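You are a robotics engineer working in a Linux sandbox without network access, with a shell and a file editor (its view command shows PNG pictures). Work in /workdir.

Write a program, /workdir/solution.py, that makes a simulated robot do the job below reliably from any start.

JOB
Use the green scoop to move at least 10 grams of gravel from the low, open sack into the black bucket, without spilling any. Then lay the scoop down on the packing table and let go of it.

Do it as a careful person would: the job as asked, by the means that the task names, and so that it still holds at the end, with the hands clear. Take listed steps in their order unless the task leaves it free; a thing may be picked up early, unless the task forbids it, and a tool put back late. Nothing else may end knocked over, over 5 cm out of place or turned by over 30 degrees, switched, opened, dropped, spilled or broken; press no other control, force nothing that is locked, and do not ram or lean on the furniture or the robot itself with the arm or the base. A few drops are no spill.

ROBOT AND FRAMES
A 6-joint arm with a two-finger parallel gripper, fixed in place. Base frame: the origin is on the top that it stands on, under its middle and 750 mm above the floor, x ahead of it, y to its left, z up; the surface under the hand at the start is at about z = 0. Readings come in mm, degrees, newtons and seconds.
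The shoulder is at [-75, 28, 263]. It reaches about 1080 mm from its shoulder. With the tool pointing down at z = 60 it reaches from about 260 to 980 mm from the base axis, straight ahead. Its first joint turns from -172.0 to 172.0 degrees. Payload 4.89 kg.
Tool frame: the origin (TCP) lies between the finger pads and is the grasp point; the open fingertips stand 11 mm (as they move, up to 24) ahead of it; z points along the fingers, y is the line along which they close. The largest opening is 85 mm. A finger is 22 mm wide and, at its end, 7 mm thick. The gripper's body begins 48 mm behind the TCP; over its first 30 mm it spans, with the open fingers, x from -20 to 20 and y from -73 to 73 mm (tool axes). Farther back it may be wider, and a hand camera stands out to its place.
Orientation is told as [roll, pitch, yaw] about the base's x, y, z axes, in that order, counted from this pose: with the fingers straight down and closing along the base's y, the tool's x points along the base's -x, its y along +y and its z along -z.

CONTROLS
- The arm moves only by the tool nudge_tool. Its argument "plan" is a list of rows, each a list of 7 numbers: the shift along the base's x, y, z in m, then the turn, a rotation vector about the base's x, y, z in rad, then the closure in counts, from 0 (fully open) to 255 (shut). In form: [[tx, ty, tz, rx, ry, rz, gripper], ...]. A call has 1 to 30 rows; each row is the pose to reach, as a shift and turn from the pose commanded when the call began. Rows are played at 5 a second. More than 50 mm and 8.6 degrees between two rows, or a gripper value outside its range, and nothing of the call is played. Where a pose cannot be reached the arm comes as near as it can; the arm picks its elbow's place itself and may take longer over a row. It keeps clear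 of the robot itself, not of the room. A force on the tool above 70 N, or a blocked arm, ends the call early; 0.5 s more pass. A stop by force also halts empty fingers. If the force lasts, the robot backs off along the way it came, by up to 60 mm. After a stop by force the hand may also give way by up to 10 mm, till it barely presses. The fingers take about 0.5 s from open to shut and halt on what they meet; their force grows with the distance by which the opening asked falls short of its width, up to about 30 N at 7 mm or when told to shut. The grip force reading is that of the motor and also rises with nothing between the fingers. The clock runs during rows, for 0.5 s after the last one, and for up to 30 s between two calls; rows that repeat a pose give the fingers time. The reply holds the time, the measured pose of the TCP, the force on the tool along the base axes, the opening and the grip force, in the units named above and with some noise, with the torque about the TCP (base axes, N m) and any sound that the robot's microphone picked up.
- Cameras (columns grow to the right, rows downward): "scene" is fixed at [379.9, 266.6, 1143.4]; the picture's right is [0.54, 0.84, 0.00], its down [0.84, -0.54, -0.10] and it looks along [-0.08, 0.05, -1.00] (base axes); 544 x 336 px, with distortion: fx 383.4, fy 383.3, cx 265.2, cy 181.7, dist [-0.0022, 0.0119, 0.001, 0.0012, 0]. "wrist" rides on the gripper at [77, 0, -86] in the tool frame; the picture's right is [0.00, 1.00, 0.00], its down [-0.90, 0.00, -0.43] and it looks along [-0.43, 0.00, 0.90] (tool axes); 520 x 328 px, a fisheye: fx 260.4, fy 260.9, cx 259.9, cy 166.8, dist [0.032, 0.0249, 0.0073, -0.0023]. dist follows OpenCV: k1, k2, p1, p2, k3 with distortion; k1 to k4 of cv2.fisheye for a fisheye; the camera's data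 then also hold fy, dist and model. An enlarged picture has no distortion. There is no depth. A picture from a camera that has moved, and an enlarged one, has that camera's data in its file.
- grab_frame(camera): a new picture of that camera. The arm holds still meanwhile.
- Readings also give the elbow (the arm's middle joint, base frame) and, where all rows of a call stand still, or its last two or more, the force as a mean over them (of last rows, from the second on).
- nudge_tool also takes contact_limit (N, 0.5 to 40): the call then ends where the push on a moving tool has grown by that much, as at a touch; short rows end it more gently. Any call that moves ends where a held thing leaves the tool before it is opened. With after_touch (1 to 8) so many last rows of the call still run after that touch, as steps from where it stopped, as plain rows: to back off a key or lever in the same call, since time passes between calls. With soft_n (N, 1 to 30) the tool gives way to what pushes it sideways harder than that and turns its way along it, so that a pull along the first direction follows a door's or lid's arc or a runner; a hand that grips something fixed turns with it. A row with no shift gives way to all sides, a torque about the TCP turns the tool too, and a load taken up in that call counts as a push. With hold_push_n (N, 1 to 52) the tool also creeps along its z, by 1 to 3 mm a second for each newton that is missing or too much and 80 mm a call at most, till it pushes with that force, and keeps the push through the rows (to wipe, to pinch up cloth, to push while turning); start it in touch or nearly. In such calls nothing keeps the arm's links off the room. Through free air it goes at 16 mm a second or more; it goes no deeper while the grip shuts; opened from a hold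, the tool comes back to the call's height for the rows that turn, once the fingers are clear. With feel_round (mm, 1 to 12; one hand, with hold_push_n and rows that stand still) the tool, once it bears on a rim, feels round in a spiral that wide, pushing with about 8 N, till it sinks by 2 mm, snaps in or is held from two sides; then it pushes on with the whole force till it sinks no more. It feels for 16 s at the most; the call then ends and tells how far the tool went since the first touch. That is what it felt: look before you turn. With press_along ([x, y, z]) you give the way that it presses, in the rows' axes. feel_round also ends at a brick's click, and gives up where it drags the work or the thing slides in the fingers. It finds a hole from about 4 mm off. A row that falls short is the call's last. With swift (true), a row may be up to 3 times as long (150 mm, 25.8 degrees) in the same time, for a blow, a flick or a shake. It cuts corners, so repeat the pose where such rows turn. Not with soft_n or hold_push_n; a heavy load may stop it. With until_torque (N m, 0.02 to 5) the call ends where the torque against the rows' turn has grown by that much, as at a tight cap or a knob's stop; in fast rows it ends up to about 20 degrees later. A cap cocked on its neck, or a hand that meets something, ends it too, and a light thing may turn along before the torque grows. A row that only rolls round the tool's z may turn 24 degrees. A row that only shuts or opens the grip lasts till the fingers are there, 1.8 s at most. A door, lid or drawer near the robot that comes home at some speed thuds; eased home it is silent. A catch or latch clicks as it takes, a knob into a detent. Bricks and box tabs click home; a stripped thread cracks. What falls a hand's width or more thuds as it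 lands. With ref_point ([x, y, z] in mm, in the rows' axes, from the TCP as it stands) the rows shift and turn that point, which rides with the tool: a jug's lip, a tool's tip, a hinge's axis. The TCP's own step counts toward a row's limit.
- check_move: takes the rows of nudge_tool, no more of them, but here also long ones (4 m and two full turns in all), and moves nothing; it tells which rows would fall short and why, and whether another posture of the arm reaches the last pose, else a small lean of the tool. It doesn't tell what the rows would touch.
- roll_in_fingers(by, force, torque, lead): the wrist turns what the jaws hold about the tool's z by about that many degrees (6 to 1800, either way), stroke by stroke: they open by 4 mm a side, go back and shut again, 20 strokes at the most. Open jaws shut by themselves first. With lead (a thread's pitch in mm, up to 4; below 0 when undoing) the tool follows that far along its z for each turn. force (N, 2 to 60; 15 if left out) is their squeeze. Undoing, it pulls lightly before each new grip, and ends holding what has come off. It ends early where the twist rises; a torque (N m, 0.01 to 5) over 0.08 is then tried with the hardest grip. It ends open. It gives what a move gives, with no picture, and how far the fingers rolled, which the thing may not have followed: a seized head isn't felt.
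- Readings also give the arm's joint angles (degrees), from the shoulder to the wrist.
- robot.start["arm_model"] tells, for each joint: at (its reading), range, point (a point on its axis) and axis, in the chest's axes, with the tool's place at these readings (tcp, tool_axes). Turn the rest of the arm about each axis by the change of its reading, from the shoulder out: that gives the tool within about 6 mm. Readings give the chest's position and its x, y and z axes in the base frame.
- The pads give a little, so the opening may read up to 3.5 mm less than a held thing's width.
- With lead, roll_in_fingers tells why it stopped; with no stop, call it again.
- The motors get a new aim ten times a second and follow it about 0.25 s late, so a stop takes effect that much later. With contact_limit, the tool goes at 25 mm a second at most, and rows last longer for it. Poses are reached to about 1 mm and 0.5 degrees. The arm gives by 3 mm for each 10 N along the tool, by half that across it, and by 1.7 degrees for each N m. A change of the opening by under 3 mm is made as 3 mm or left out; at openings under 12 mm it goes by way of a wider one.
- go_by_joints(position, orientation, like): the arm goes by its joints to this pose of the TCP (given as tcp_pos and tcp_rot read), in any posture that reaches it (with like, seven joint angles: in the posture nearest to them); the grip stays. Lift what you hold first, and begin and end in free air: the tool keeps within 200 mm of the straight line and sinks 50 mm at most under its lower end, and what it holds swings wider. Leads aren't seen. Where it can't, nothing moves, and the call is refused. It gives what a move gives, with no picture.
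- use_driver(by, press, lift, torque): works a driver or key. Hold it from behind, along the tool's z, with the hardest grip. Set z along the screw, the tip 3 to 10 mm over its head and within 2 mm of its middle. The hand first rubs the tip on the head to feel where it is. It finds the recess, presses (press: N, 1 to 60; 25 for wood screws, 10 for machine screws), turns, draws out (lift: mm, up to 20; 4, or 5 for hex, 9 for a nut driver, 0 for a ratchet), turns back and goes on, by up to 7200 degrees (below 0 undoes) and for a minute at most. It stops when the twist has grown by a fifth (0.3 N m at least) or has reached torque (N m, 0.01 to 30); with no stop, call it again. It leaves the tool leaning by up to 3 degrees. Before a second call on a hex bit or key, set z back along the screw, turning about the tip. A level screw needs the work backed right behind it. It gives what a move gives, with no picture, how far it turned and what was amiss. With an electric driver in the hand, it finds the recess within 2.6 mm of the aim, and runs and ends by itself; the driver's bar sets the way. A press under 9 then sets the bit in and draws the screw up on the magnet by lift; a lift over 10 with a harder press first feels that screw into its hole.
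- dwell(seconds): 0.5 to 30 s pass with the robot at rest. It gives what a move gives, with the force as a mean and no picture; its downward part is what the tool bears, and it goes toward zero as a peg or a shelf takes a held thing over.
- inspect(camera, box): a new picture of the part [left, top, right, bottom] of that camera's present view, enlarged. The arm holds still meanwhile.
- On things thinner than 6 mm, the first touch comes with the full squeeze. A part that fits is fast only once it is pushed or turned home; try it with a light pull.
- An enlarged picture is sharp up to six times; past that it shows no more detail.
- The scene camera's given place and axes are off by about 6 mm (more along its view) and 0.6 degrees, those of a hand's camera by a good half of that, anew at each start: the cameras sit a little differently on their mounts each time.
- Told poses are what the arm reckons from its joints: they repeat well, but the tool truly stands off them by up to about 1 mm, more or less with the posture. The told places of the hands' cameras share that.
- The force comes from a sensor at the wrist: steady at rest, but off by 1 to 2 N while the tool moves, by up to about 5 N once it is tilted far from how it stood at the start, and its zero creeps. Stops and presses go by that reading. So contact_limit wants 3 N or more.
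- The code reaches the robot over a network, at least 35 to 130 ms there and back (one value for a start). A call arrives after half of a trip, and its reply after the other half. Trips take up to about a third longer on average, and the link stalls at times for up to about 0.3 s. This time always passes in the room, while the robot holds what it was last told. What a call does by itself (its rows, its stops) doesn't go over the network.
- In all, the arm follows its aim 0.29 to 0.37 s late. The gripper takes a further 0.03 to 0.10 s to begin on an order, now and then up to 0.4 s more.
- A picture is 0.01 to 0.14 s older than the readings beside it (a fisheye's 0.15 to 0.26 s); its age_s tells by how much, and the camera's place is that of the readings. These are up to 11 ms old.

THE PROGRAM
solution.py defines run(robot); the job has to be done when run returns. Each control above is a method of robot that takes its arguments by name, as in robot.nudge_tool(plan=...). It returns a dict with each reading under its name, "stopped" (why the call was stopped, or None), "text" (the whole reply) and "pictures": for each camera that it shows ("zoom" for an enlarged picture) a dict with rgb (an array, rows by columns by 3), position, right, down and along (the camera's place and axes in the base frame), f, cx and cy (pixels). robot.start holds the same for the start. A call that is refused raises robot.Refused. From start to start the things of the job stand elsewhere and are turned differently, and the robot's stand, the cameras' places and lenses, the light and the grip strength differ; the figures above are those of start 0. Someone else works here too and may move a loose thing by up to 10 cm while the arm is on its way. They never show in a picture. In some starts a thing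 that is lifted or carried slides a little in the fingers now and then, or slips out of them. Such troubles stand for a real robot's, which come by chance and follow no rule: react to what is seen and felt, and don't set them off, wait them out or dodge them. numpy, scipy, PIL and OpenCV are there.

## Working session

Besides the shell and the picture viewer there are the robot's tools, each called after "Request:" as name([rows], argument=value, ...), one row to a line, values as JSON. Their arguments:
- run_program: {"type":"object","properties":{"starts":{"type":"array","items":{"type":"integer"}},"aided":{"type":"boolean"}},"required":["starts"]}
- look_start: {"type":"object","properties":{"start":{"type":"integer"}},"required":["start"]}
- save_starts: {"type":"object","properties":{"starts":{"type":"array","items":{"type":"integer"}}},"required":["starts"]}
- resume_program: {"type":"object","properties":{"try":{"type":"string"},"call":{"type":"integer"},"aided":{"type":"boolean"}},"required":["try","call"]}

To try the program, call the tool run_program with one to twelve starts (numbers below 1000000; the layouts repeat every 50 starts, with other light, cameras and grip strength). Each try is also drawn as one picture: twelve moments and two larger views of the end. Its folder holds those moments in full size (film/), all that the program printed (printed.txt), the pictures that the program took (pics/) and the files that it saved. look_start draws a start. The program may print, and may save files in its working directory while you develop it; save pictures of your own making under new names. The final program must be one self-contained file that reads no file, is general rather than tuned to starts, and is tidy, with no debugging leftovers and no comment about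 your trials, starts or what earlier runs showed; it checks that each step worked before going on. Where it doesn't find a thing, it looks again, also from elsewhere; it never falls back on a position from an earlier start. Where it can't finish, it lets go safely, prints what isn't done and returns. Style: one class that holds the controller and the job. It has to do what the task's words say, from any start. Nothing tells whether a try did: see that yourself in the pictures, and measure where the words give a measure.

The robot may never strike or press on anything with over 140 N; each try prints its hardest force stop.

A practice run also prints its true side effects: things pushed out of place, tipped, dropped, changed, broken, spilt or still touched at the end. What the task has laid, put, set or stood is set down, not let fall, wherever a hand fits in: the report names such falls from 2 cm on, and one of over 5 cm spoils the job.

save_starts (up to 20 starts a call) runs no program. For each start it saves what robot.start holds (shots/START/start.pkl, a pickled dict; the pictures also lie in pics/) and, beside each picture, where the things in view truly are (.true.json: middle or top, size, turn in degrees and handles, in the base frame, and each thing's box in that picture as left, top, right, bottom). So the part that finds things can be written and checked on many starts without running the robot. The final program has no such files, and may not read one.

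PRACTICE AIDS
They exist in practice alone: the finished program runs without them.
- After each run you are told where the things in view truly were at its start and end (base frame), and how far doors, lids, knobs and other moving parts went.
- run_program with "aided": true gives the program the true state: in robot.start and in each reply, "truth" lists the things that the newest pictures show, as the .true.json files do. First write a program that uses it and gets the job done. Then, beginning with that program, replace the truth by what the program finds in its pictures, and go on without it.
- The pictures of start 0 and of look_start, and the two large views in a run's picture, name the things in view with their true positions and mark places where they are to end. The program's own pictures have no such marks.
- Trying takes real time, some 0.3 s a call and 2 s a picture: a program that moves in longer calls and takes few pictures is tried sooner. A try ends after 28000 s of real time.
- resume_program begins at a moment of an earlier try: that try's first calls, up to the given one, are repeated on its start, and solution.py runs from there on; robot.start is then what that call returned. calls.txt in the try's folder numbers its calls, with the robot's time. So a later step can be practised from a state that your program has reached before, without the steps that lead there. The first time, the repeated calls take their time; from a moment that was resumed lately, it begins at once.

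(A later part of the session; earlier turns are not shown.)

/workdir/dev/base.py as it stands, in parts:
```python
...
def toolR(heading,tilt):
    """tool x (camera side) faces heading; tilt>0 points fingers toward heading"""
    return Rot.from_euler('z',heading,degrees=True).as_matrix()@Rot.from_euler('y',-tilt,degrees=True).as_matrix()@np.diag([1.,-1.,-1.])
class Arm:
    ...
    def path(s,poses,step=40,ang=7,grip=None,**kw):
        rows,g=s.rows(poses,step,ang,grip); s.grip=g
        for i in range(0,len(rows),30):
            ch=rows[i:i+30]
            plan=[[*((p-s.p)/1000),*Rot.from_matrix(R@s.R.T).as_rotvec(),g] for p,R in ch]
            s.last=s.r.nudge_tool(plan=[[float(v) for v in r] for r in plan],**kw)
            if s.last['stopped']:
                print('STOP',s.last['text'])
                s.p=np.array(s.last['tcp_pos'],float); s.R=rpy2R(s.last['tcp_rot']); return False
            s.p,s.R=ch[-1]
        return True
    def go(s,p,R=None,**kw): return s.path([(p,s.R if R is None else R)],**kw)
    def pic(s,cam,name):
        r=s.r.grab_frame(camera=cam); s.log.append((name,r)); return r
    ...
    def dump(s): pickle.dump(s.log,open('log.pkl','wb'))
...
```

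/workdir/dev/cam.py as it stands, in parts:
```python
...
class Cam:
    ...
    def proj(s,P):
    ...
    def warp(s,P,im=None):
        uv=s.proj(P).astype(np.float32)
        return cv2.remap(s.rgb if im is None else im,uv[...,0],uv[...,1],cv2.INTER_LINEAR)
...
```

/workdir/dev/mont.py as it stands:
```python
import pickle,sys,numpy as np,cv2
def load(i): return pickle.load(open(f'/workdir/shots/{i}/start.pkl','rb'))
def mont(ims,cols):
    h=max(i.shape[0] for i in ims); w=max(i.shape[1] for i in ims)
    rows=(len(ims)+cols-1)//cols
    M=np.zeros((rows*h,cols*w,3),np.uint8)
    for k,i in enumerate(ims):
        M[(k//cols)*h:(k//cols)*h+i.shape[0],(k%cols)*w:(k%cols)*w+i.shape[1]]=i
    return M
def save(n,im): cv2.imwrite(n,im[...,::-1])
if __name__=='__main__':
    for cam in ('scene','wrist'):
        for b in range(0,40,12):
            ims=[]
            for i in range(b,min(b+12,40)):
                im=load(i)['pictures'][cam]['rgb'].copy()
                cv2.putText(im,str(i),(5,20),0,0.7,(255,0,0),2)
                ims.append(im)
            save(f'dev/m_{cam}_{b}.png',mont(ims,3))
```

View /workdir/dev/a.png

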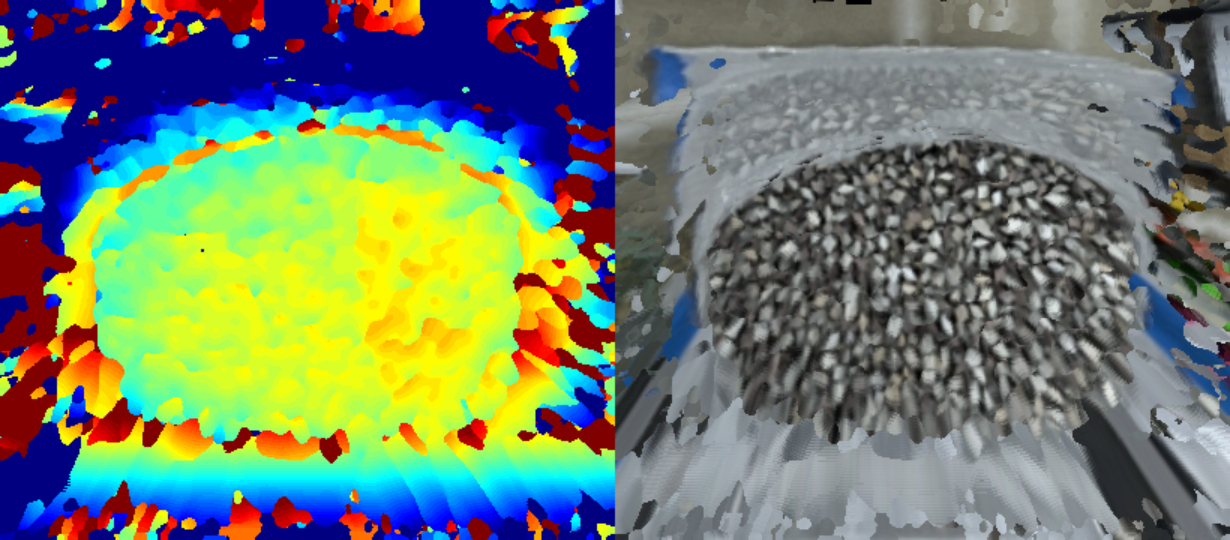

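```bash
cd /workdir && python3 - <<'E'
import pickle,sys
sys.path.insert(0,'dev')
from mont import *; from cam import *
L=dict(pickle.load(open('runs/004_start0/log.pkl','rb')))
C={n:Cam(list(r['pictures'].values())[0]) for n,r in L.items()}
names=['scoop_topz','scoop_back','scoop_front','scoop_top2','scoop_side1','scoop_side2']
def green(im):
    im=im.astype(np.float32); return (im[...,1]-np.maximum(im[...,0],im[...,2]))/(im.sum(2)/3+20)
a=np.radians(-4);Rz=np.array([[np.cos(a),-np.sin(a),0],[np.sin(a),np.cos(a),0],[0,0,1]])
xs=np.arange(-135,136,1.);ys=np.arange(-50,51,1.);zs=np.arange(-10,60,1.)
G=np.stack(np.meshgrid(xs,ys,zs,indexing='ij'),-1)
P=G@Rz.T+[116,569,0]
occ=np.ones(G.shape[:3],bool)
for n in names:
    c=C[n];m=(green(c.rgb)>0.06).astype(np.uint8)
    v=c.warp(P.reshape(len(xs),-1,3),m*255).reshape(occ.shape)>127
    if n=='scoop_side1': v|=G[...,0]>60
    occ&=v
for i in range(0,len(xs),6):
    o=occ[i]
    if o.any(): print(xs[i],'y',ys[o.any(1)][[0,-1]],'z',zs[o.any(0)][[0,-1]])
ims=[]
for n in names:
    c=C[n]; uv=c.proj([116,569,21]); 
    s=1.5 if n=='scoop_topz' else 2.4
    M=np.array([[s,0,330-uv[0]*s],[0,s,330-uv[1]*s]])
    print(n,M.tolist())
    ims.append(cv2.warpAffine(c.rgb,M,(660,660),flags=cv2.INTER_CUBIC)[30:630,20:640])
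save('dev/a.png',mont(ims,3))
E
```

```text
-123.0 y [-3.  8.] z [14. 41.]
-117.0 y [-10.  15.] z [19. 47.]
-111.0 y [-13.  18.] z [20. 51.]
-105.0 y [-13.  18.] z [19. 56.]
-99.0 y [-12.  17.] z [12. 53.]
-93.0 y [-13.  17.] z [12. 58.]
-87.0 y [-12.  17.] z [12. 59.]
-81.0 y [-12.  16.] z [13. 56.]
-75.0 y [-12.  17.] z [14. 59.]
-69.0 y [-12.  17.] z [11. 59.]
-63.0 y [-12.  17.] z [13. 59.]
-57.0 y [-11.  16.] z [14. 58.]
-51.0 y [-11.  16.] z [15. 58.]
-45.0 y [-11.  16.] z [14. 59.]
-39.0 y [-11.  15.] z [14. 58.]
-33.0 y [-11.  15.] z [14. 58.]
-27.0 y [-12.  16.] z [13. 58.]
-21.0 y [-12.  17.] z [-1. 59.]
-15.0 y [-15.  20.] z [-9. 59.]
-9.0 y [-28.  32.] z [-10.  59.]
-3.0 y [-33.  36.] z [-10.  59.]
3.0 y [-35.  39.] z [-10.  59.]
9.0 y [-37.  41.] z [-10.  59.]
15.0 y [-39.  43.] z [-10.  59.]
21.0 y [-39.  44.] z [-10.  59.]
27.0 y [-41.  46.] z [-10.  59.]
33.0 y [-42.  44.] z [-10.  59.]
39.0 y [-42.  45.] z [-10.  59.]
45.0 y [-42.  45.] z [-10.  59.]
51.0 y [-42.  45.] z [-10.  59.]
57.0 y [-42.  45.] z [-10.  59.]
63.0 y [-46.  45.] z [-10.  59.]
69.0 y [-46.  45.] z [-10.  59.]
75.0 y [-47.  44.] z [-10.  59.]
81.0 y [-46.  44.] z [-10.  59.]
87.0 y [-46.  44.] z [-10.  54.]
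93.0 y [-46.  43.] z [-10.  47.]
99.0 y [-45.  43.] z [-10.  40.]
105.0 y [-45.  42.] z [-10.  34.]
111.0 y [-43.  42.] z [-10.  27.]
117.0 y [-41.  40.] z [-10.  19.]
123.0 y [-38.  36.] z [-10.  11.]
scoop_topz [[1.5, 0.0, -57.46271408384604], [0.0, 1.5, -67.51593559579862]]
scoop_back [[2.4, 0.0, -292.0701137030752], [0.0, 2.4, -67.61202274507576]]
scoop_front [[2.4, 0.0, -293.14903513543106], [0.0, 2.4, -69.25645656650863]]
scoop_top2 [[2.4, 0.0, -294.6017596736194], [0.0, 2.4, -68.06039058243266]]
scoop_side1 [[2.4, 0.0, -294.57431534055866], [0.0, 2.4, -68.43475964297357]]
scoop_side2 [[2.4, 0.0, -293.7981938150027], [0.0, 2.4, -55.554108277894386]]
```

View /workdir/dev/a.png

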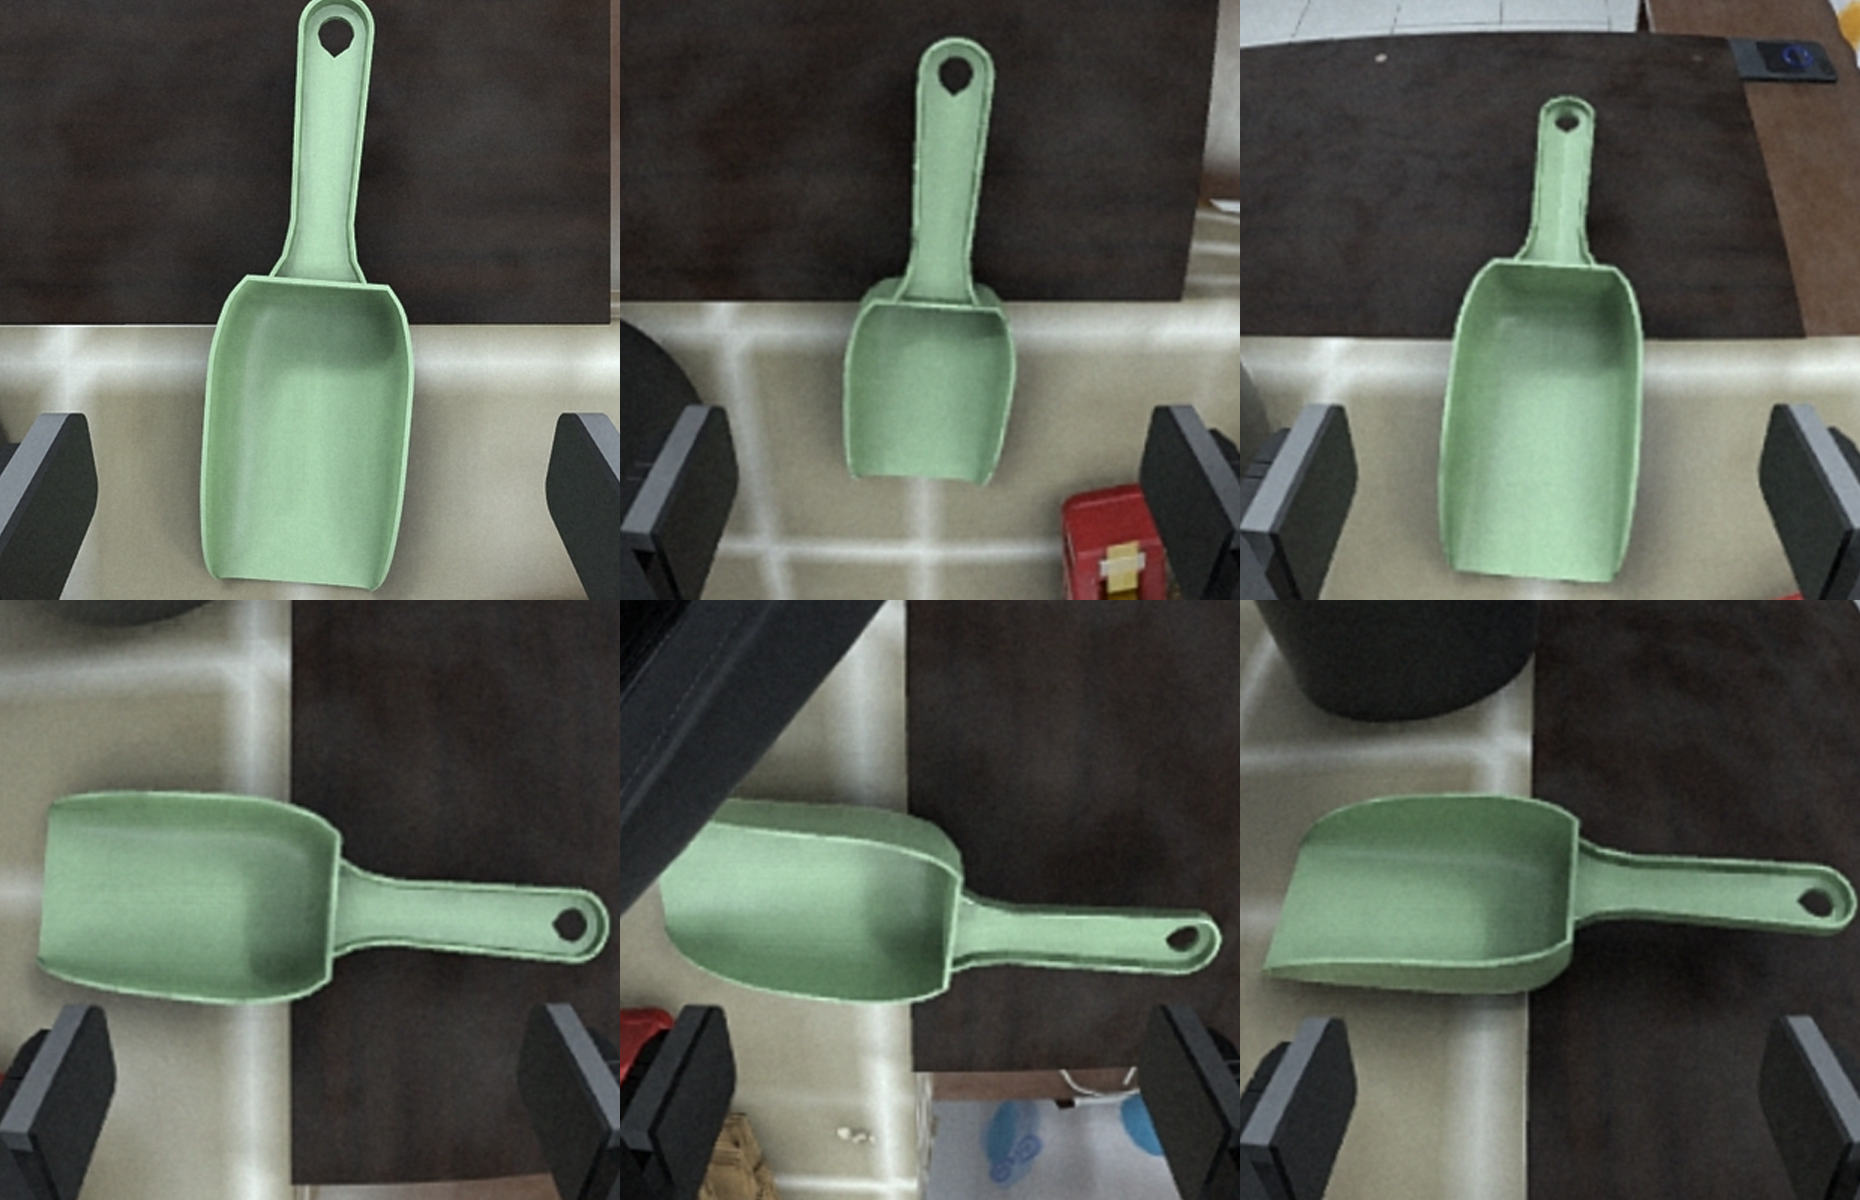

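```bash
cd /workdir && python3 - <<'E'
import pickle,sys
sys.path.insert(0,'dev')
from mont import *; from cam import *
L=dict(pickle.load(open('runs/004_start0/log.pkl','rb')))
C={n:Cam(list(r['pictures'].values())[0]) for n,r in L.items()}
names=['scoop_topz','scoop_back','scoop_front','scoop_top2','scoop_side1','scoop_side2']
a=np.radians(-4);Rz=np.array([[np.cos(a),-np.sin(a),0],[np.sin(a),np.cos(a),0],[0,0,1]])
K={'hole':[(336,34),(955,73),(1567,121),(570,924),(1183,938),(1816,901)],
'end':[None,(956,39),(1567,98),(608,927),(1220,940),(1855,901)],
'bL':[(247,277),(875,302),(1494,260),(339,833),(960,873),(1577,818)],
'bR':[(390,287),(1001,308),(1618,266),(331,978),(948,989),(1571,942)],
'lL':[(220,578),(858,476),(1455,571),(52,806),None,(1303,843)],
'lR':[(375,588),(985,482),(1612,581),(41,960),None,(1266,968)]}
for k,v in K.items():
    cs=[];us=[]
    for i,(n,p) in enumerate(zip(names,v)):
        if p is None: continue
        c=C[n]; uv=c.proj([116,569,21]); s=1.5 if i==0 else 2.4
        q=np.array([p[0]-620*(i%3)+20,p[1]-600*(i//3)+30.])
        cs.append(c);us.append((q-330)/s+uv)
    P=tri(cs,us); print(k,((P-[116,569,0])@Rz).round(1),[np.round(c.proj(P)-u,1).tolist() for c,u in zip(cs,us)])
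E
```

```text
hole [-108.     2.    34.8] [[-1.4, -0.8], [-0.4, 0.1], [0.4, -0.2], [-0.1, 0.1], [-0.6, 0.1], [0.1, 0.5]]
end [-124.1    1.2   37.4] [[-0.3, -2.2], [0.5, -0.1], [-0.5, -0.9], [-1.3, 0.9], [-0.5, -0.6]]
bL [ -8.3 -26.2  41.5] [[-1.5, -1.6], [-1.0, -1.2], [0.3, -0.5], [-1.0, 0.2], [-0.9, 1.2], [-0.9, 0.6]]
bR [-9.  30.4 41.9] [[-0.8, -2.7], [-0.8, -0.7], [-0.1, -0.5], [-1.4, 1.4], [-0.8, 0.2], [-0.7, 0.1]]
lL [125.8 -33.5   5.8] [[-2.9, -2.2], [0.9, -1.0], [-1.7, -2.1], [-2.4, 1.1], [-1.7, 0.8]]
lR [123.8  37.3   8.5] [[-0.5, -2.5], [-3.2, -0.5], [1.7, -2.8], [-1.6, 0.4], [-3.2, 2.1]]
```

```bash
cd /workdir && python3 - <<'E'
s=open('dev/base.py').read()
s=s.replace("""            s.p,s.R=ch[-1]
""","""            s.p,s.R=ch[-1]
            e=np.linalg.norm(s.p-s.last['tcp_pos'])
            if e>4: print('DEV',e,s.last['text'])
""")
s+='''
def Rz(a): return Rot.from_euler('z',a,degrees=True).as_matrix()
def Ry(a): return Rot.from_euler('y',a,degrees=True).as_matrix()
def brief(r): return {k:r[k] for k in ('t','tcp_pos','tcp_rot','wrist_force','wrist_torque','opening','grasp_force','joint angles')}
def truth(r,n='plastic scoop'):
    for t in r.get('truth',[]):
        if t['name']==n: return t
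'''
open('dev/base.py','w').write(s)
E
cat dev/base.py > solution.py; cat >> solution.py <<'E'
TILT=45; G=np.array([-47,0,36.]); LIP=np.array([125,0,3.])
def tool(lip,heading,pitch):
    S=Rz(heading)@Ry(pitch)
    return np.array(lip,float)+S@(G-LIP), S@toolR(0,TILT)
def run(robot):
    a=Arm(robot)
    t=truth(robot.start); c=np.array(t['centre']);c[2]=0; h=t['yaw']
    a.go([116,569,380],toolR(90,0)); 
    lip=c+Rz(h)@LIP
    p,R=tool(lip,h,0)
    a.go(p+[0,0,250],R); a.pic('wrist','above')
    a.go(p+[0,0,60],R,grip=70); a.pic('wrist','pre')
    a.go(p,R,step=15); print(brief(a.last))
    a.path([(p,R)]*4,grip=255); print(brief(a.last)); a.pic('wrist','gripped')
    print(brief(robot.dwell(seconds=1)))
    a.go(p+[0,0,40],R,step=10); print(brief(a.last)); r=a.pic('wrist','lifted'); print(truth(r))
    print(brief(robot.dwell(seconds=1)))
    a.go(p+[0,0,280],R,step=30)
    a.go(*tool([480,500,300],-45,0),step=30,ang=5)
    a.go(*tool([592,480,220],-90,35),step=30,ang=5)
    a.go(*tool([592,480,135],-90,35),step=20,ang=5); r=a.pic('wrist','over'); print(truth(r))
    print(brief(robot.dwell(seconds=1)))
    a.pic('scene','s0')
    for k,(y,z,pt) in enumerate([(470,122,35),(460,112,35),(450,104,35),(435,100,33),(420,98,30),(405,98,25),(395,100,15),(392,112,5),(392,135,-5),(392,170,-15)]):
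        ok=a.go(*tool([592,y,z],-90,pt),step=5,ang=3); print(k,brief(a.last)); r=a.pic('wrist',f'dig{k}'); print(truth(r))
        if not ok: break
    print(brief(robot.dwell(seconds=1)))
    a.pic('scene','s1')
    a.dump()
E
```

```text
(no output)
```

Request:
run_program(starts=[0], aided=true)

```text
start 0: the program ran to its end; ended at 40 s after 41 calls; force stops 0; side effects: none; picture: runs/005_start0/film.png
truly, at the start (base frame, mm): plastic scoop middle [116.0, 569.0, 21.0], turned -4.0 degrees; open gravel sack middle [566.0, 464.0, 68.0], turned -90.0 degrees; bucket middle [206.0, 353.0, 105.0], turned -28.0 degrees; packing table top top [294.0, -17.0, 0.0], turned -90.0 degrees; bucket handle middle [156.0, 260.0, 184.0], turned to 93.0 degrees (shut 93.0, open -93.0); right near flap middle [320.0, 786.0, 200.0], turned to 0.1 degrees (shut 90.0, open 0.0)
truly, at the end (base frame, mm): plastic scoop middle [116.0, 569.0, 21.0], turned -4.0 degrees; open gravel sack middle [566.0, 464.0, 68.0], turned -90.0 degrees; bucket middle [206.0, 353.0, 105.0], turned -28.0 degrees; packing table top top [294.0, -17.0, 0.0], turned -90.0 degrees; tape strip middle [278.0, 683.0, 52.0], turned -79.0 degrees; bucket handle middle [156.0, 260.0, 184.0], turned to 93.0 degrees (shut 93.0, open -93.0); tape roll middle [337.0, 694.0, 46.0], turned to -0.0 degrees (shut 0.0, open 360.0); tape dispenser middle [319.0, 691.0, 27.0], turned -79.0 degrees; right near flap middle [320.0, 786.0, 200.0], turned to 0.1 degrees (shut 90.0, open 0.0); right lower flap middle [366.0, 787.0, 197.0], turned to 0.0 degrees (shut 90.0, open 0.0); box near wall middle [319.0, 858.0, 200.0], turned to -0.0 degrees (shut 0.0, open 90.0); paper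 slip middle [436.0, 694.0, 5.0], its own corners [[400.0, 710.0, 5.0], [415.0, 661.0, 5.0], [472.0, 678.0, 5.0], [457.0, 728.0, 4.0]], 100% lying open; paper slip middle [447.0, 696.0, 6.0], its own corners [[410.0, 711.0, 6.0], [427.0, 662.0, 5.0], [483.0, 681.0, 5.0], [467.0, 730.0, 5.0]], 100% lying open; small plastic tub middle [455.0, 698.0, 19.0], turned -80.0 degrees; paper slip middle [451.0, 697.0, 5.0], its own corners [[419.0, 721.0, 4.0], [422.0, 669.0, 5.0], [482.0, 672.0, 4.0], [479.0, 724.0, 4.0]], 100% lying open; right upper flap middle [482.0, 788.0, 200.0], turned to 0.4 degrees (shut 90.0, open 0.0)
truly, parts that move: bucket handle turns from 93 (shut) to -93 (open) degrees: 93 at the start, 93 to 93 on the way, 93 at the end; right near flap turns from 90 (shut) to 0 (open) degrees: 0.1 at the start, 0.1 to 0.1 on the way, 0.1 at the end; right lower flap turns from 90 (shut) to 0 (open) degrees: 0 at the start, 0 to 0 on the way, 0 at the end; box near wall turns from 0 (shut) to 90 (open) degrees: -0 at the start, -0 to -0 on the way, -0 at the end; tape roll turns from 0 (shut) to 360 (open) degrees: -0 at the start, -0 to -0 on the way, -0 at the end; left near flap turns from 90 (shut) to 0 (open) degrees: 0.1 at the start, 0.1 to 0.1 on the way, 0.1 at the end; right upper flap turns from 90 (shut) to 0 (open) degrees: 0.4 at the start, 0.4 to 0.4 on the way, 0.4 at the end
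], 'opening': 0.0, 'grasp_force': 18.3, 'joint angles': [69.1, 18.4, 0.0, 99.7, 104.7, 99.1, 175.3]}
{'name': 'plastic scoop', 'centre': [116.0, 569.0, 21.0], 'size': [253.0, 82.0, 43.0], 'yaw': -4.0, 'tilt': 0, 'foot_top_z': [-1.0, 44.0], 'handles': [[55.0, 574.0, 37.0]]}
DEV 440.918196173659 t: 36.6
tcp_pos: [158.7, 523.8, 222.6]
tcp_rot: [8.9, -19.0, -105.7]
wrist_force: [0.5, -0.8, -0.4]
wrist_torque: [0.07, 0.03, -0.02]
opening: 0.0
grasp_force: 18.5
joint angles: [69.6, 21.5, 0.0, 95.6, 98.8, 100.4, 175.5]
elbow: [107.8, 148.0, 658.1]
out of reach, approached as far as the arm can: row 3 (row 3: joint 6 at its end (1 is at the shoulder); short by 3.0 mm and 3.0 degrees)
joints allow a turn about the tool's z of: [0.0, -350.0]
chest position: [-0.1, 0.2, 263.2]
chest axes: [[1.0, 0.0, 0.0], [0.0, 1.0, 0.0], [0.0, 0.0, 1.0]]
8 {'t': 36.6, 'tcp_pos': [158.7, 523.8, 222.6], 'tcp_rot': [8.9, -19.0, -105.7], 'wrist_force': [0.5, -0.8, -0.4], 'wrist_torque': [0.07, 0.03, -0.02], 'opening': 0.0, 'grasp_force': 18.5, 'joint angles': [69.6, 21.5, 0.0, 95.6, 98.8, 100.4, 175.5]}
{'name': 'plastic scoop', 'centre': [116.0, 569.0, 21.0], 'size': [253.0, 82.0, 43.0], 'yaw': -4.0, 'tilt': 0, 'foot_top_z': [-1.0, 44.0], 'handles': [[55.0, 574.0, 37.0]]}
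DEV 438.79490904393737 t: 38.0
tcp_pos: [160.6, 523.4, 224.9]
tcp_rot: [9.6, -23.7, -105.0]
wrist_force: [1.2, -0.9, 0.0]
wrist_torque: [0.11, 0.15, -0.08]
opening: 0.0
grasp_force: 18.1
joint angles: [69.9, 23.9, 0.0, 91.7, 92.7, 101.6, 175.2]
elbow: [113.1, 164.1, 651.9]
out of reach, approached as far as the arm can: row 3 (row 3: joint 6 at its end (1 is at the shoulder); short by 2.0 mm and 3.0 degrees)
joints allow a turn about the tool's z of: [0.0, -350.0]
chest position: [-0.1, 0.2, 263.2]
chest axes: [[1.0, 0.0, 0.0], [0.0, 1.0, 0.0], [0.0, 0.0, 1.0]]
9 {'t': 38.0, 'tcp_pos': [160.6, 523.4, 224.9], 'tcp_rot': [9.6, -23.7, -105.0], 'wrist_force': [1.2, -0.9, 0.0], 'wrist_torque': [0.11, 0.15, -0.08], 'opening': 0.0, 'grasp_force': 18.1, 'joint angles': [69.9, 23.9, 0.0, 91.7, 92.7, 101.6, 175.2]}
{'name': 'plastic scoop', 'centre': [116.0, 569.0, 21.0], 'size': [253.0, 82.0, 43.0], 'yaw': -4.0, 'tilt': 0, 'foot_top_z': [-1.0, 44.0], 'handles': [[55.0, 574.0, 37.0]]}
{'t': 39.7, 'tcp_pos': [160.6, 523.3, 224.8], 'tcp_rot': [9.5, -23.8, -105.0], 'wrist_force': [1.0, -0.8, 0.0], 'wrist_torque': [0.1, 0.12, -0.08], 'opening': 0.0, 'grasp_force': 17.9, 'joint angles': [69.9, 23.9, 0.0, 91.6, 92.7, 101.6, 175.2]}
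```

```bash
cd /workdir && sed -i 's/a.go(\[116,569,380\],toolR(90,0)); /a.go([116,569,380],toolR(270,0))/' solution.py && python3 - <<'E'
for f in ('solution.py','dev/base.py'):
    s=open(f).read()
    s=s.replace("if e>4: print('DEV',e,s.last['text'])","if 'out of reach' in s.last['text']: s.dump(); raise SystemError(s.last['text'])")
    s=s.replace("def brief(r): return {k:r[k] for k in ('t','tcp_pos','tcp_rot','wrist_force','wrist_torque','opening','grasp_force','joint angles')}","def brief(r): return ' '.join(str(r[k]) for k in ('t','tcp_pos','tcp_rot','wrist_force','wrist_torque','opening','grasp_force'))")
    s=s.replace("if t['name']==n: return t","if t['name']==n: return {k:t[k] for k in ('centre','yaw','tilt')}")
    open(f,'w').write(s)
E
```

```text
(no output)
```

Request:
run_program(starts=[0], aided=true)

```text
start 0: the program crashed; ended at 44 s after 36 calls; force stops 0; side effects: sack top is still touched; picture: runs/006_start0/film.png
truly, at the start (base frame, mm): plastic scoop middle [116.0, 569.0, 21.0], turned -4.0 degrees; open gravel sack middle [566.0, 464.0, 68.0], turned -90.0 degrees; bucket middle [206.0, 353.0, 105.0], turned -28.0 degrees; packing table top top [294.0, -17.0, 0.0], turned -90.0 degrees; bucket handle middle [156.0, 260.0, 184.0], turned to 93.0 degrees (shut 93.0, open -93.0); right near flap middle [320.0, 786.0, 200.0], turned to 0.1 degrees (shut 90.0, open 0.0)
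truly, at the end (base frame, mm): plastic scoop middle [-24.0, 776.0, -229.0], turned -14.0 degrees; open gravel sack middle [566.0, 464.0, 68.0], turned -90.0 degrees; bucket middle [206.0, 353.0, 105.0], turned -28.0 degrees; packing table top top [294.0, -17.0, 0.0], turned -90.0 degrees; sack collar middle [659.0, 464.0, 166.0], its own corners [[567.0, 616.0, 131.0], [566.0, 314.0, 131.0], [694.0, 382.0, 226.0], [691.0, 563.0, 211.0]], 18% lying open; variegated plastic plant middle [572.0, 659.0, 34.0], turned -90.0 degrees; plastic fern middle [654.0, 656.0, 56.0], turned -90.0 degrees; plastic fern middle [535.0, 651.0, 21.0], turned -90.0 degrees; plastic grass plant middle [587.0, 693.0, 53.0], turned -90.0 degrees; plastic flowering plant middle [553.0, 687.0, 41.0], turned -90.0 degrees; plastic flowering plant middle [542.0, 722.0, 36.0], turned -90.0 degrees; plastic fern middle [578.0, 729.0, 37.0], turned -90.0 degrees; small plastic tub middle [455.0, 698.0, 19.0], turned -80.0 degrees; paper slip middle [451.0, 697.0, 5.0], its own corners [[419.0, 721.0, 4.0], [422.0, 669.0, 5.0], [482.0, 672.0, 4.0], [479.0, 724.0, 4.0]], 100% lying open; paper slip middle [447.0, 696.0, 6.0], its own corners [[410.0, 711.0, 6.0], [427.0, 662.0, 5.0], [483.0, 681.0, 5.0], [467.0, 730.0, 5.0]], 100% lying open; paper slip middle [436.0, 694.0, 5.0], its own corners [[400.0, 710.0, 5.0], [415.0, 661.0, 5.0], [472.0, 678.0, 5.0], [457.0, 728.0, 4.0]], 100% lying open
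truly, parts that move: bucket handle turns from 93 (shut) to -93 (open) degrees: 93 at the start, 93 to 93 on the way, 93 at the end; right near flap turns from 90 (shut) to 0 (open) degrees: 0.1 at the start, 0.1 to 0.1 on the way, 0.1 at the end; right lower flap turns from 90 (shut) to 0 (open) degrees: 0 at the start, 0 to 0 on the way, 0 at the end; box near wall turns from 0 (shut) to 90 (open) degrees: -0 at the start, -0 to -0 on the way, -0 at the end; tape roll turns from 0 (shut) to 360 (open) degrees: -0 at the start, -0 to -0 on the way, -0 at the end; left near flap turns from 90 (shut) to 0 (open) degrees: 0.1 at the start, 0.1 to 0.1 on the way, 0.1 at the end; right upper flap turns from 90 (shut) to 0 (open) degrees: 0.4 at the start, 0.4 to 0.4 on the way, 0.4 at the end; right far flap turns from 90 (shut) to 0 (open) degrees: 0 at the start, 0 to 0 on the way, 0 at the end
.5, 581.5, 237.4] [0.1, 10.0, 90.2] [-0.4, -0.1, 0.1] [0.01, -0.06, -0.01] 0.0 17.7
{'centre': [-24.0, 776.0, -229.0], 'yaw': -14.0, 'tilt': 0}
2 34.2 [591.8, 571.5, 230.0] [0.1, 10.0, 90.2] [0.5, -0.5, 0.0] [0.08, 0.09, -0.03] 0.0 18.3
{'centre': [-24.0, 776.0, -229.0], 'yaw': -14.0, 'tilt': 0}
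3 35.7 [592.3, 561.6, 221.4] [0.2, 11.9, 90.2] [0.7, -0.3, 0.5] [0.05, 0.09, -0.05] 0.0 17.8
{'centre': [-24.0, 776.0, -229.0], 'yaw': -14.0, 'tilt': 0}
4 37.1 [592.1, 552.4, 212.8] [-0.1, 15.0, 90.1] [0.5, -0.6, -0.2] [0.07, 0.07, -0.03] 0.0 18.5
{'centre': [-24.0, 776.0, -229.0], 'yaw': -14.0, 'tilt': 0}
5 38.6 [592.0, 546.7, 200.3] [-0.1, 20.2, 90.1] [0.9, -0.3, 0.2] [0.08, 0.13, -0.08] 0.0 17.7
{'centre': [-24.0, 776.0, -229.0], 'yaw': -14.0, 'tilt': 0}
6 40.4 [591.8, 552.3, 176.6] [-0.2, 30.1, 90.0] [1.1, -1.1, 0.8] [0.18, 0.11, -0.1] 0.0 18.3
{'centre': [-24.0, 776.0, -229.0], 'yaw': -14.0, 'tilt': 0}
7 42.2 [592.2, 560.2, 159.8] [0.0, 40.0, 89.8] [1.6, -1.5, 0.2] [0.19, 0.15, -0.17] 0.0 18.4
{'centre': [-24.0, 776.0, -229.0], 'yaw': -14.0, 'tilt': 0}
Traceback (most recent call last):
  File "solution.py", line 76, in run
    ok=a.go(*tool([592,y,z],-90,pt),step=5,ang=3); print(k,brief(a.last)); r=a.pic('wrist',f'dig{k}'); print(truth(r))
  File "solution.py", line 36, in go
    def go(s,p,R=None,**kw): return s.path([(p,s.R if R is None else R)],**kw)
                                    ~~~~~~^^^^^^^^^^^^^^^^^^^^^^^^^^^^^^^^^^^^
  File "solution.py", line 34, in path
    if 'out of reach' in s.last['text']: s.dump(); raise SystemError(s.last['text'])
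                                                   ^^^^^^^^^^^^^^^^^^^^^^^^^^^^^^^^^
SystemError: t: 43.6
tcp_pos: [591.2, 560.9, 157.1]
tcp_rot: [-0.2, 43.5, 90.2]
wrist_force: [2.8, -2.0, 0.1]
wrist_torque: [0.23, 0.28, -0.29]
opening: 0.0
grasp_force: 18.1
joint angles: [45.4, 79.2, 0.0, 4.1, 49.5, 119.2, -35.8]
elbow: [348.0, 302.1, 343.1]
out of reach, approached as far as the arm can: row 3 (row 3: joint 3 at its end (1 is at the shoulder); short by 5.0 mm and 4.0 degrees)
joints allow a turn about the tool's z of: [210.0, -140.0]
chest position: [-0.1, 0.2, 263.2]
chest axes: [[1.0, 0.0, 0.0], [0.0, 1.0, 0.0], [0.0, 0.0, 1.0]]
hardest press of base, trunk or arm so far: 62 N
stops so far: 1
```

```bash
cd /workdir && head -40 runs/006_start0/printed.txt
```

```text
10.5 [69.4, 572.5, 35.7] [0.0, 45.0, 176.1] [0.6, -1.5, -2.5] [0.14, -0.24, 0.13] 62.0 0.0
12.5 [69.6, 573.5, 38.1] [-1.0, 45.2, 175.4] [1.6, -1.5, 2.8] [0.42, -0.38, 0.17] 6.9 29.2
14.2 [69.5, 573.5, 38.2] [-1.0, 45.2, 175.4] [1.5, -1.6, 2.9] [0.44, -0.39, 0.12] 6.9 29.0
15.7 [69.1, 572.4, 75.9] [0.0, 45.0, 176.1] [0.0, -2.5, -3.8] [0.23, -0.36, 0.24] 5.6 27.5
{'centre': [48.0, 605.0, 54.0], 'yaw': 2.0, 'tilt': 11}
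17.4 [69.1, 572.4, 75.9] [0.0, 45.0, 176.1] [0.0, -2.3, -4.0] [0.21, -0.39, 0.21] 5.6 28.2
STOP t: 19.6
tcp_pos: [69.2, 572.4, 300.3]
tcp_rot: [-0.1, 44.9, 176.1]
wrist_force: [0.8, -1.4, -3.3]
wrist_torque: [0.15, -0.27, 0.13]
opening: 0.0
grasp_force: 18.2
joint angles: [92.7, 19.6, 0.0, 97.8, 111.1, 134.6, -80.9]
elbow: [45.9, 142.2, 663.2]
joints allow a turn about the tool's z of: [250.0, -90.0]
chest position: [-0.1, 0.2, 263.2]
chest axes: [[1.0, 0.0, 0.0], [0.0, 1.0, 0.0], [0.0, 0.0, 1.0]]
heard: thud
stopped in row 8: the held thing left the tool; the commanded pose is now the measured one
STOP t: 26.5
tcp_pos: [580.7, 594.4, 337.5]
tcp_rot: [-0.1, 10.7, 90.8]
wrist_force: [0.4, -0.3, 0.2]
wrist_torque: [0.07, 0.04, -0.02]
opening: 0.0
grasp_force: 18.5
joint angles: [41.5, 49.9, 0.0, 32.7, 75.6, 98.1, -48.8]
elbow: [299.0, 221.1, 537.0]
joints allow a turn about the tool's z of: [220.0, -120.0]
the forearm leant on something, up to 63 N
chest position: [-0.1, 0.2, 263.2]
chest axes: [[1.0, 0.0, 0.0], [0.0, 1.0, 0.0], [0.0, 0.0, 1.0]]
hardest press of base, trunk or arm so far: 62 N
stops so far: 1
stopped in row 12: the arm was blocked (forearm on something outside); the commanded pose is now the measured one
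{'centre': [-24.0, 776.0, -229.0], 'yaw': -14.0, 'tilt': 0}
29.7 [592.4, 601.7, 260.6] [0.1, 10.0, 90.2] [0.5, -0.4, 0.6] [0.05, 0.08, -0.03] 0.0 18.1
0 31.4 [592.1, 592.3, 247.5] [0.1, 10.0, 90.2] [0.3, -0.4, 0.8] [0.08, 0.02, -0.01] 0.0 18.3
{'centre': [-24.0, 776.0, -229.0], 'yaw': -14.0, 'tilt': 0}
```

View /workdir/runs/006_start0/film.png

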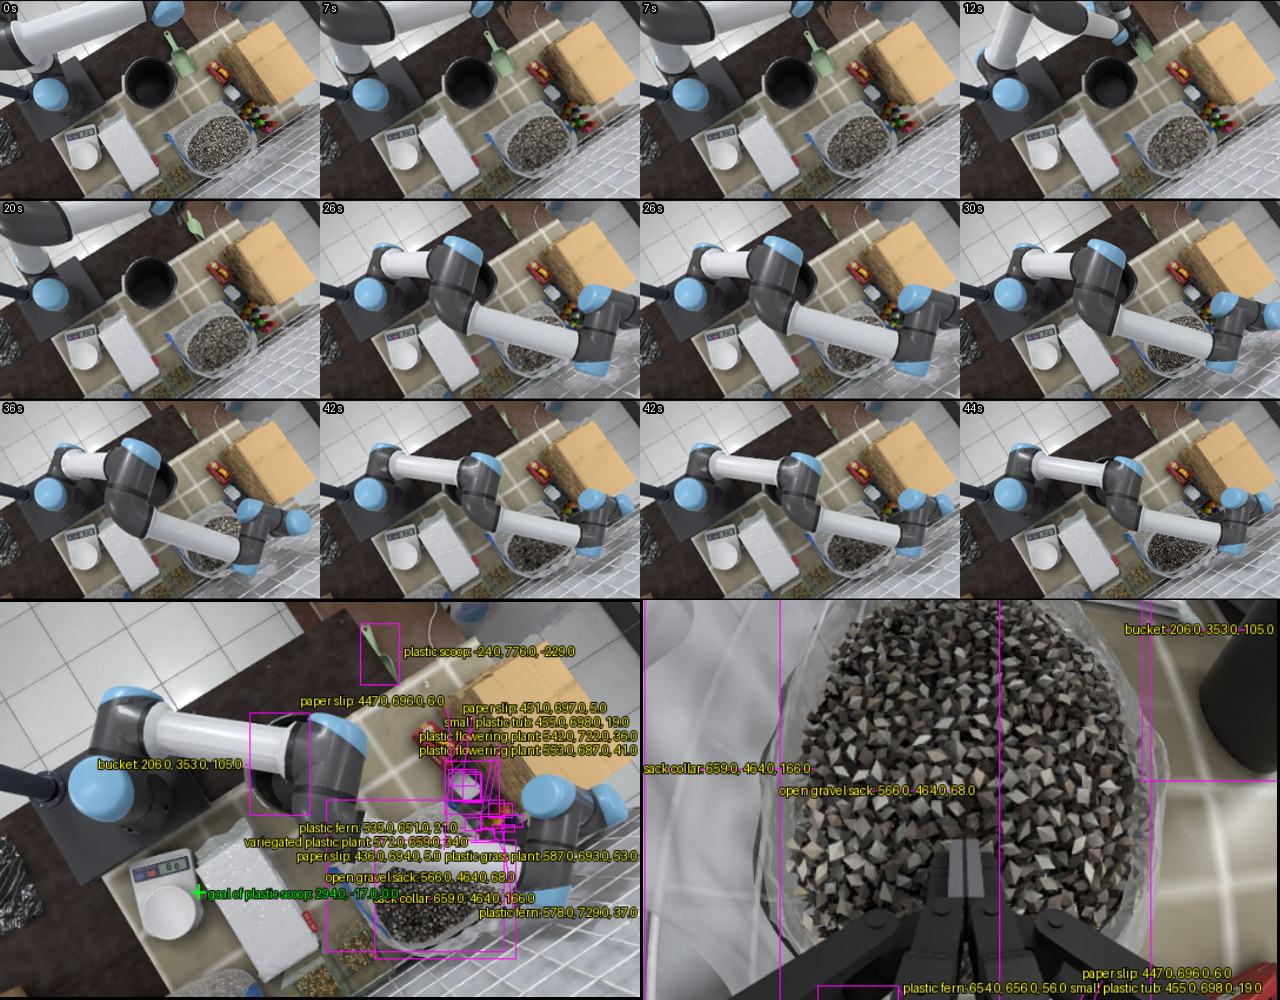

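```bash
cd /workdir && python3 - <<'E'
import pickle,sys
sys.path.insert(0,'dev')
from mont import *
L=pickle.load(open('runs/006_start0/log.pkl','rb'))
for n,r in L[:4]: print(n,[ (t['centre'],t['yaw']) for t in r['truth'] if 'scoop' in t['name']], r['text'][:200])
ims=[list(r['pictures'].values())[0]['rgb'] for n,r in L]
save('dev/a.png',mont(ims[:4],2))
E
```

```text
above [([116.0, 569.0, 21.0], -4.0)] taken
pre [([76.0, 614.0, 21.0], -8.0)] taken
gripped [([49.0, 607.0, 21.0], 1.0)] taken
lifted [([48.0, 605.0, 54.0], 2.0)] taken
```

View /workdir/dev/a.png

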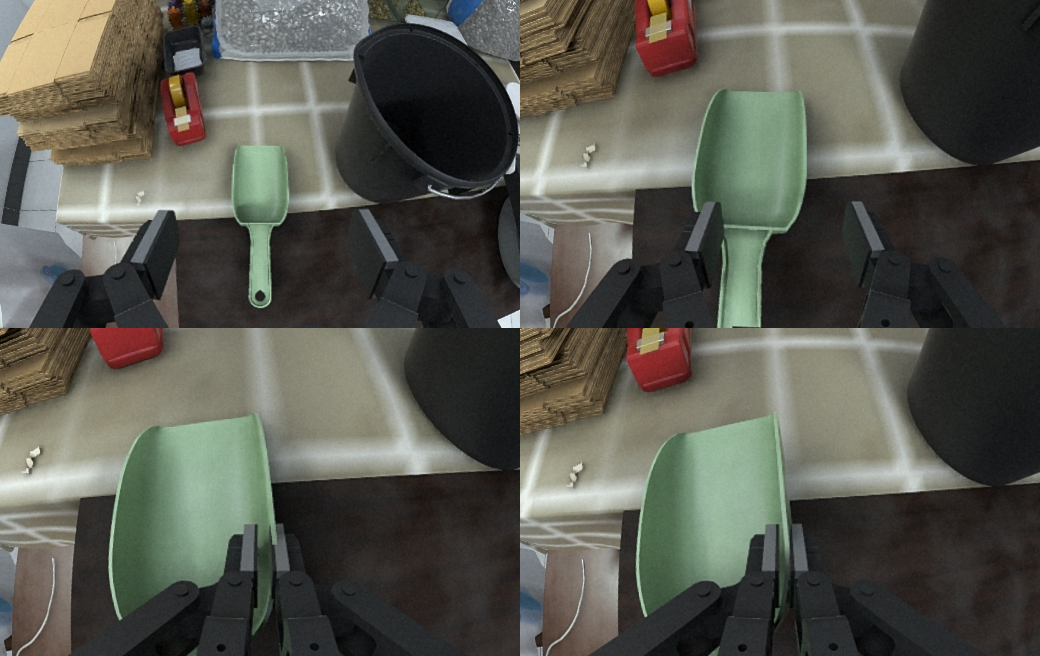

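```bash
cd /workdir && python3 - <<'E'
import pickle,numpy as np
for i in range(40):
    d=pickle.load(open(f'shots/{i}/start.pkl','rb')); w=d['pictures']['wrist']; s=d['pictures']['scene']
    if i%3==0 or i==37: print(i,d['joint angles'],d['arm_model']['point'][0],d['chest position'],w['f'],w['cx'],w['cy'],(w['position']-d['tcp_pos']).round(1),w['along'],s['f'],s['position'])
E
cat dev/base.py > solution.py; cat >> solution.py <<'E'
TILT=40; G=np.array([-47,0,36.]); LIP=np.array([125,0,3.])
def tool(lip,heading,pitch):
    S=Rz(heading)@Ry(pitch)
    return np.array(lip,float)+S@(G-LIP), S@toolR(0,TILT)
def run(robot):
    a=Arm(robot)
    def target(r):
        t=truth(r); c=np.array(t['centre']);c[2]=0; h=t['yaw']
        return tool(c+Rz(h)@LIP,h,0)
    a.go([116,569,380],toolR(270,0))
    p,R=target(robot.start)
    a.go(p+[0,0,250],R); r=a.pic('wrist','above')
    for k in range(2):
        p,R=target(r)
        a.go(p+[0,0,60],R,grip=70); r=a.pic('wrist','pre')
    p,R=target(r)
    a.go(p,R,step=15); print(brief(a.last))
    a.path([(p,R)]*4,grip=255); print(brief(a.last)); a.pic('wrist','gripped')
    print(brief(robot.dwell(seconds=1)))
    a.go(p+[0,0,40],R,step=10); print(brief(a.last)); r=a.pic('wrist','lifted'); print(truth(r))
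    print(brief(robot.dwell(seconds=1)))
    a.go(p+[0,0,280],R,step=30)
    a.go([300,450,320],toolR(270,TILT),step=30,ang=6)
    a.go([350,400,320],toolR(180,TILT),step=30,ang=6)
    a.go(*tool([500,450,280],90,20),step=30,ang=6)
    a.go(*tool([592,450,220],90,35),step=30,ang=5)
    a.go(*tool([592,450,135],90,35),step=20,ang=5); r=a.pic('wrist','over'); print(truth(r))
    print(brief(robot.dwell(seconds=1)))
    a.pic('scene','s0')
    for k,(y,z,pt) in enumerate([(460,122,35),(470,112,35),(480,104,35),(495,100,33),(510,98,30),(525,98,25),(535,100,15),(538,112,5),(538,135,-5),(538,170,-15)]):
        ok=a.go(*tool([592,y,z],90,pt),step=5,ang=3); print(k,brief(a.last)); r=a.pic('wrist',f'dig{k}'); print(truth(r))
        if not ok: break
    print(brief(robot.dwell(seconds=1)))
    a.pic('scene','s1')
    a.dump()
E
```

```text
0 [78.4, 6.9, 0.0, 85.5, 92.4, 90.0, 78.4] [60.0, 0.0, 0.0] [-0.1, 0.2, 263.2] 260.4 259.9 166.8 [-77.    0.9  86. ] [ 0.4307  0.0015 -0.9025] 383.4 [ 379.9  266.6 1143.4]
3 [57.4, -7.7, 0.0, 104.5, 96.8, 90.0, 57.4] [60.0, 0.0, 0.0] [-0.1, 0.0, 263.1] 260.4 259.9 166.8 [-76.4   0.4  86.3] [ 4.283e-01  5.000e-04 -9.036e-01] 468.5 [ 260.6  531.3 1133.9]
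6 [62.8, 2.7, 0.0, 87.1, 89.8, 90.0, 62.8] [60.0, 0.0, 0.0] [0.0, 0.1, 263.0] 260.4 259.9 166.8 [-76.4   0.   85.7] [ 0.4307 -0.0011 -0.9025] 326.0 [ 598.   368.1 1116.9]
9 [66.9, 2.9, 0.0, 87.7, 90.6, 90.0, 67.0] [60.0, 0.0, 0.0] [0.0, 0.0, 262.9] 260.4 259.9 166.8 [-77.2   0.2  86.1] [ 0.4298 -0.0022 -0.9029] 363.3 [ 598.5  327.7 1103. ]
12 [80.7, 17.5, 0.0, 81.6, 99.1, 90.0, 80.7] [60.0, 0.0, 0.0] [0.1, -0.1, 263.0] 260.4 259.9 166.8 [-76.1  -0.3  86.2] [ 4.308e-01  5.000e-04 -9.025e-01] 401.7 [ 495.5  411.1 1464.4]
15 [36.2, -6.1, 0.0, 108.0, 101.9, 90.0, 36.1] [60.0, 0.0, 0.0] [0.0, -0.1, 262.9] 260.4 259.9 166.8 [-76.    0.1  86.1] [ 0.4307  0.0015 -0.9025] 481.5 [ 207.5  549.7 1464.6]
18 [51.5, -4.6, 0.0, 96.3, 91.9, 90.0, 51.4] [60.0, 0.0, 0.0] [-0.1, 0.0, 262.9] 260.4 259.9 166.8 [-77.9  -0.8  86. ] [ 0.4309  0.0031 -0.9024] 481.5 [ 610.5  283.1 1410.9]
21 [0.1, 2.5, 0.0, 93.0, 95.6, 90.0, 0.1] [60.0, 0.0, 0.0] [-0.1, 0.0, 263.0] 260.4 259.9 166.8 [-76.8  -0.3  86. ] [ 0.4316 -0.0012 -0.9021] 398.1 [ 294.2  505.1 1159.8]
24 [22.6, -7.7, 0.0, 105.5, 97.9, 90.0, 22.6] [60.0, 0.0, 0.0] [-0.0, -0.0, 262.9] 260.4 259.9 166.8 [-77.3   0.1  86.2] [ 4.300e-01 -9.000e-04 -9.028e-01] 399.6 [ 222.8  521.5 1175.3]
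27 [39.3, 6.5, 0.0, 90.9, 97.4, 90.0, 39.3] [60.0, 0.0, 0.0] [-0.2, 0.1, 262.8] 260.4 259.9 166.8 [-77.1   0.5  86.1] [ 4.301e-01  7.000e-04 -9.028e-01] 441.4 [ 164.7  665.5 1086.7]
30 [17.0, -15.6, 0.0, 115.5, 99.9, 90.0, 17.0] [60.0, 0.0, 0.0] [-0.0, -0.0, 262.9] 260.4 259.9 166.8 [-76.7   0.3  85.9] [ 4.303e-01 -7.000e-04 -9.027e-01] 391.4 [ 344.7  680.3 1058.8]
33 [28.3, -2.0, 0.0, 97.4, 95.4, 90.0, 28.3] [60.0, 0.0, 0.0] [-0.0, 0.0, 263.2] 260.4 259.9 166.8 [-77.2   0.2  86.1] [ 4.294e-01 -7.000e-04 -9.031e-01] 428.9 [ -28.   246.4 1123.3]
36 [23.1, 11.6, 0.0, 88.0, 99.6, 89.9, 23.1] [60.0, 0.0, 0.0] [0.1, -0.0, 263.2] 260.4 259.9 166.8 [-75.9   0.2  86.1] [ 0.4286  0.0013 -0.9035] 398.4 [ 350.2  671.1 1068.8]
37 [29.3, -12.6, 0.0, 107.1, 94.5, 90.0, 29.3] [60.0, 0.0, 0.0] [-0.0, -0.1, 263.0] 260.4 259.9 166.8 [-76.2  -0.2  86.2] [ 0.4316 -0.0011 -0.902 ] 387.7 [ 804.5  -15.4 1084. ]
39 [45.2, -7.1, 0.0, 98.7, 91.6, 90.0, 45.3] [60.0, 0.0, 0.0] [-0.3, -0.2, 262.9] 260.4 259.9 166.8 [-77.4  -0.1  85.9] [ 4.298e-01  4.000e-04 -9.030e-01] 481.5 [ 561.   687.2 1431.4]
```

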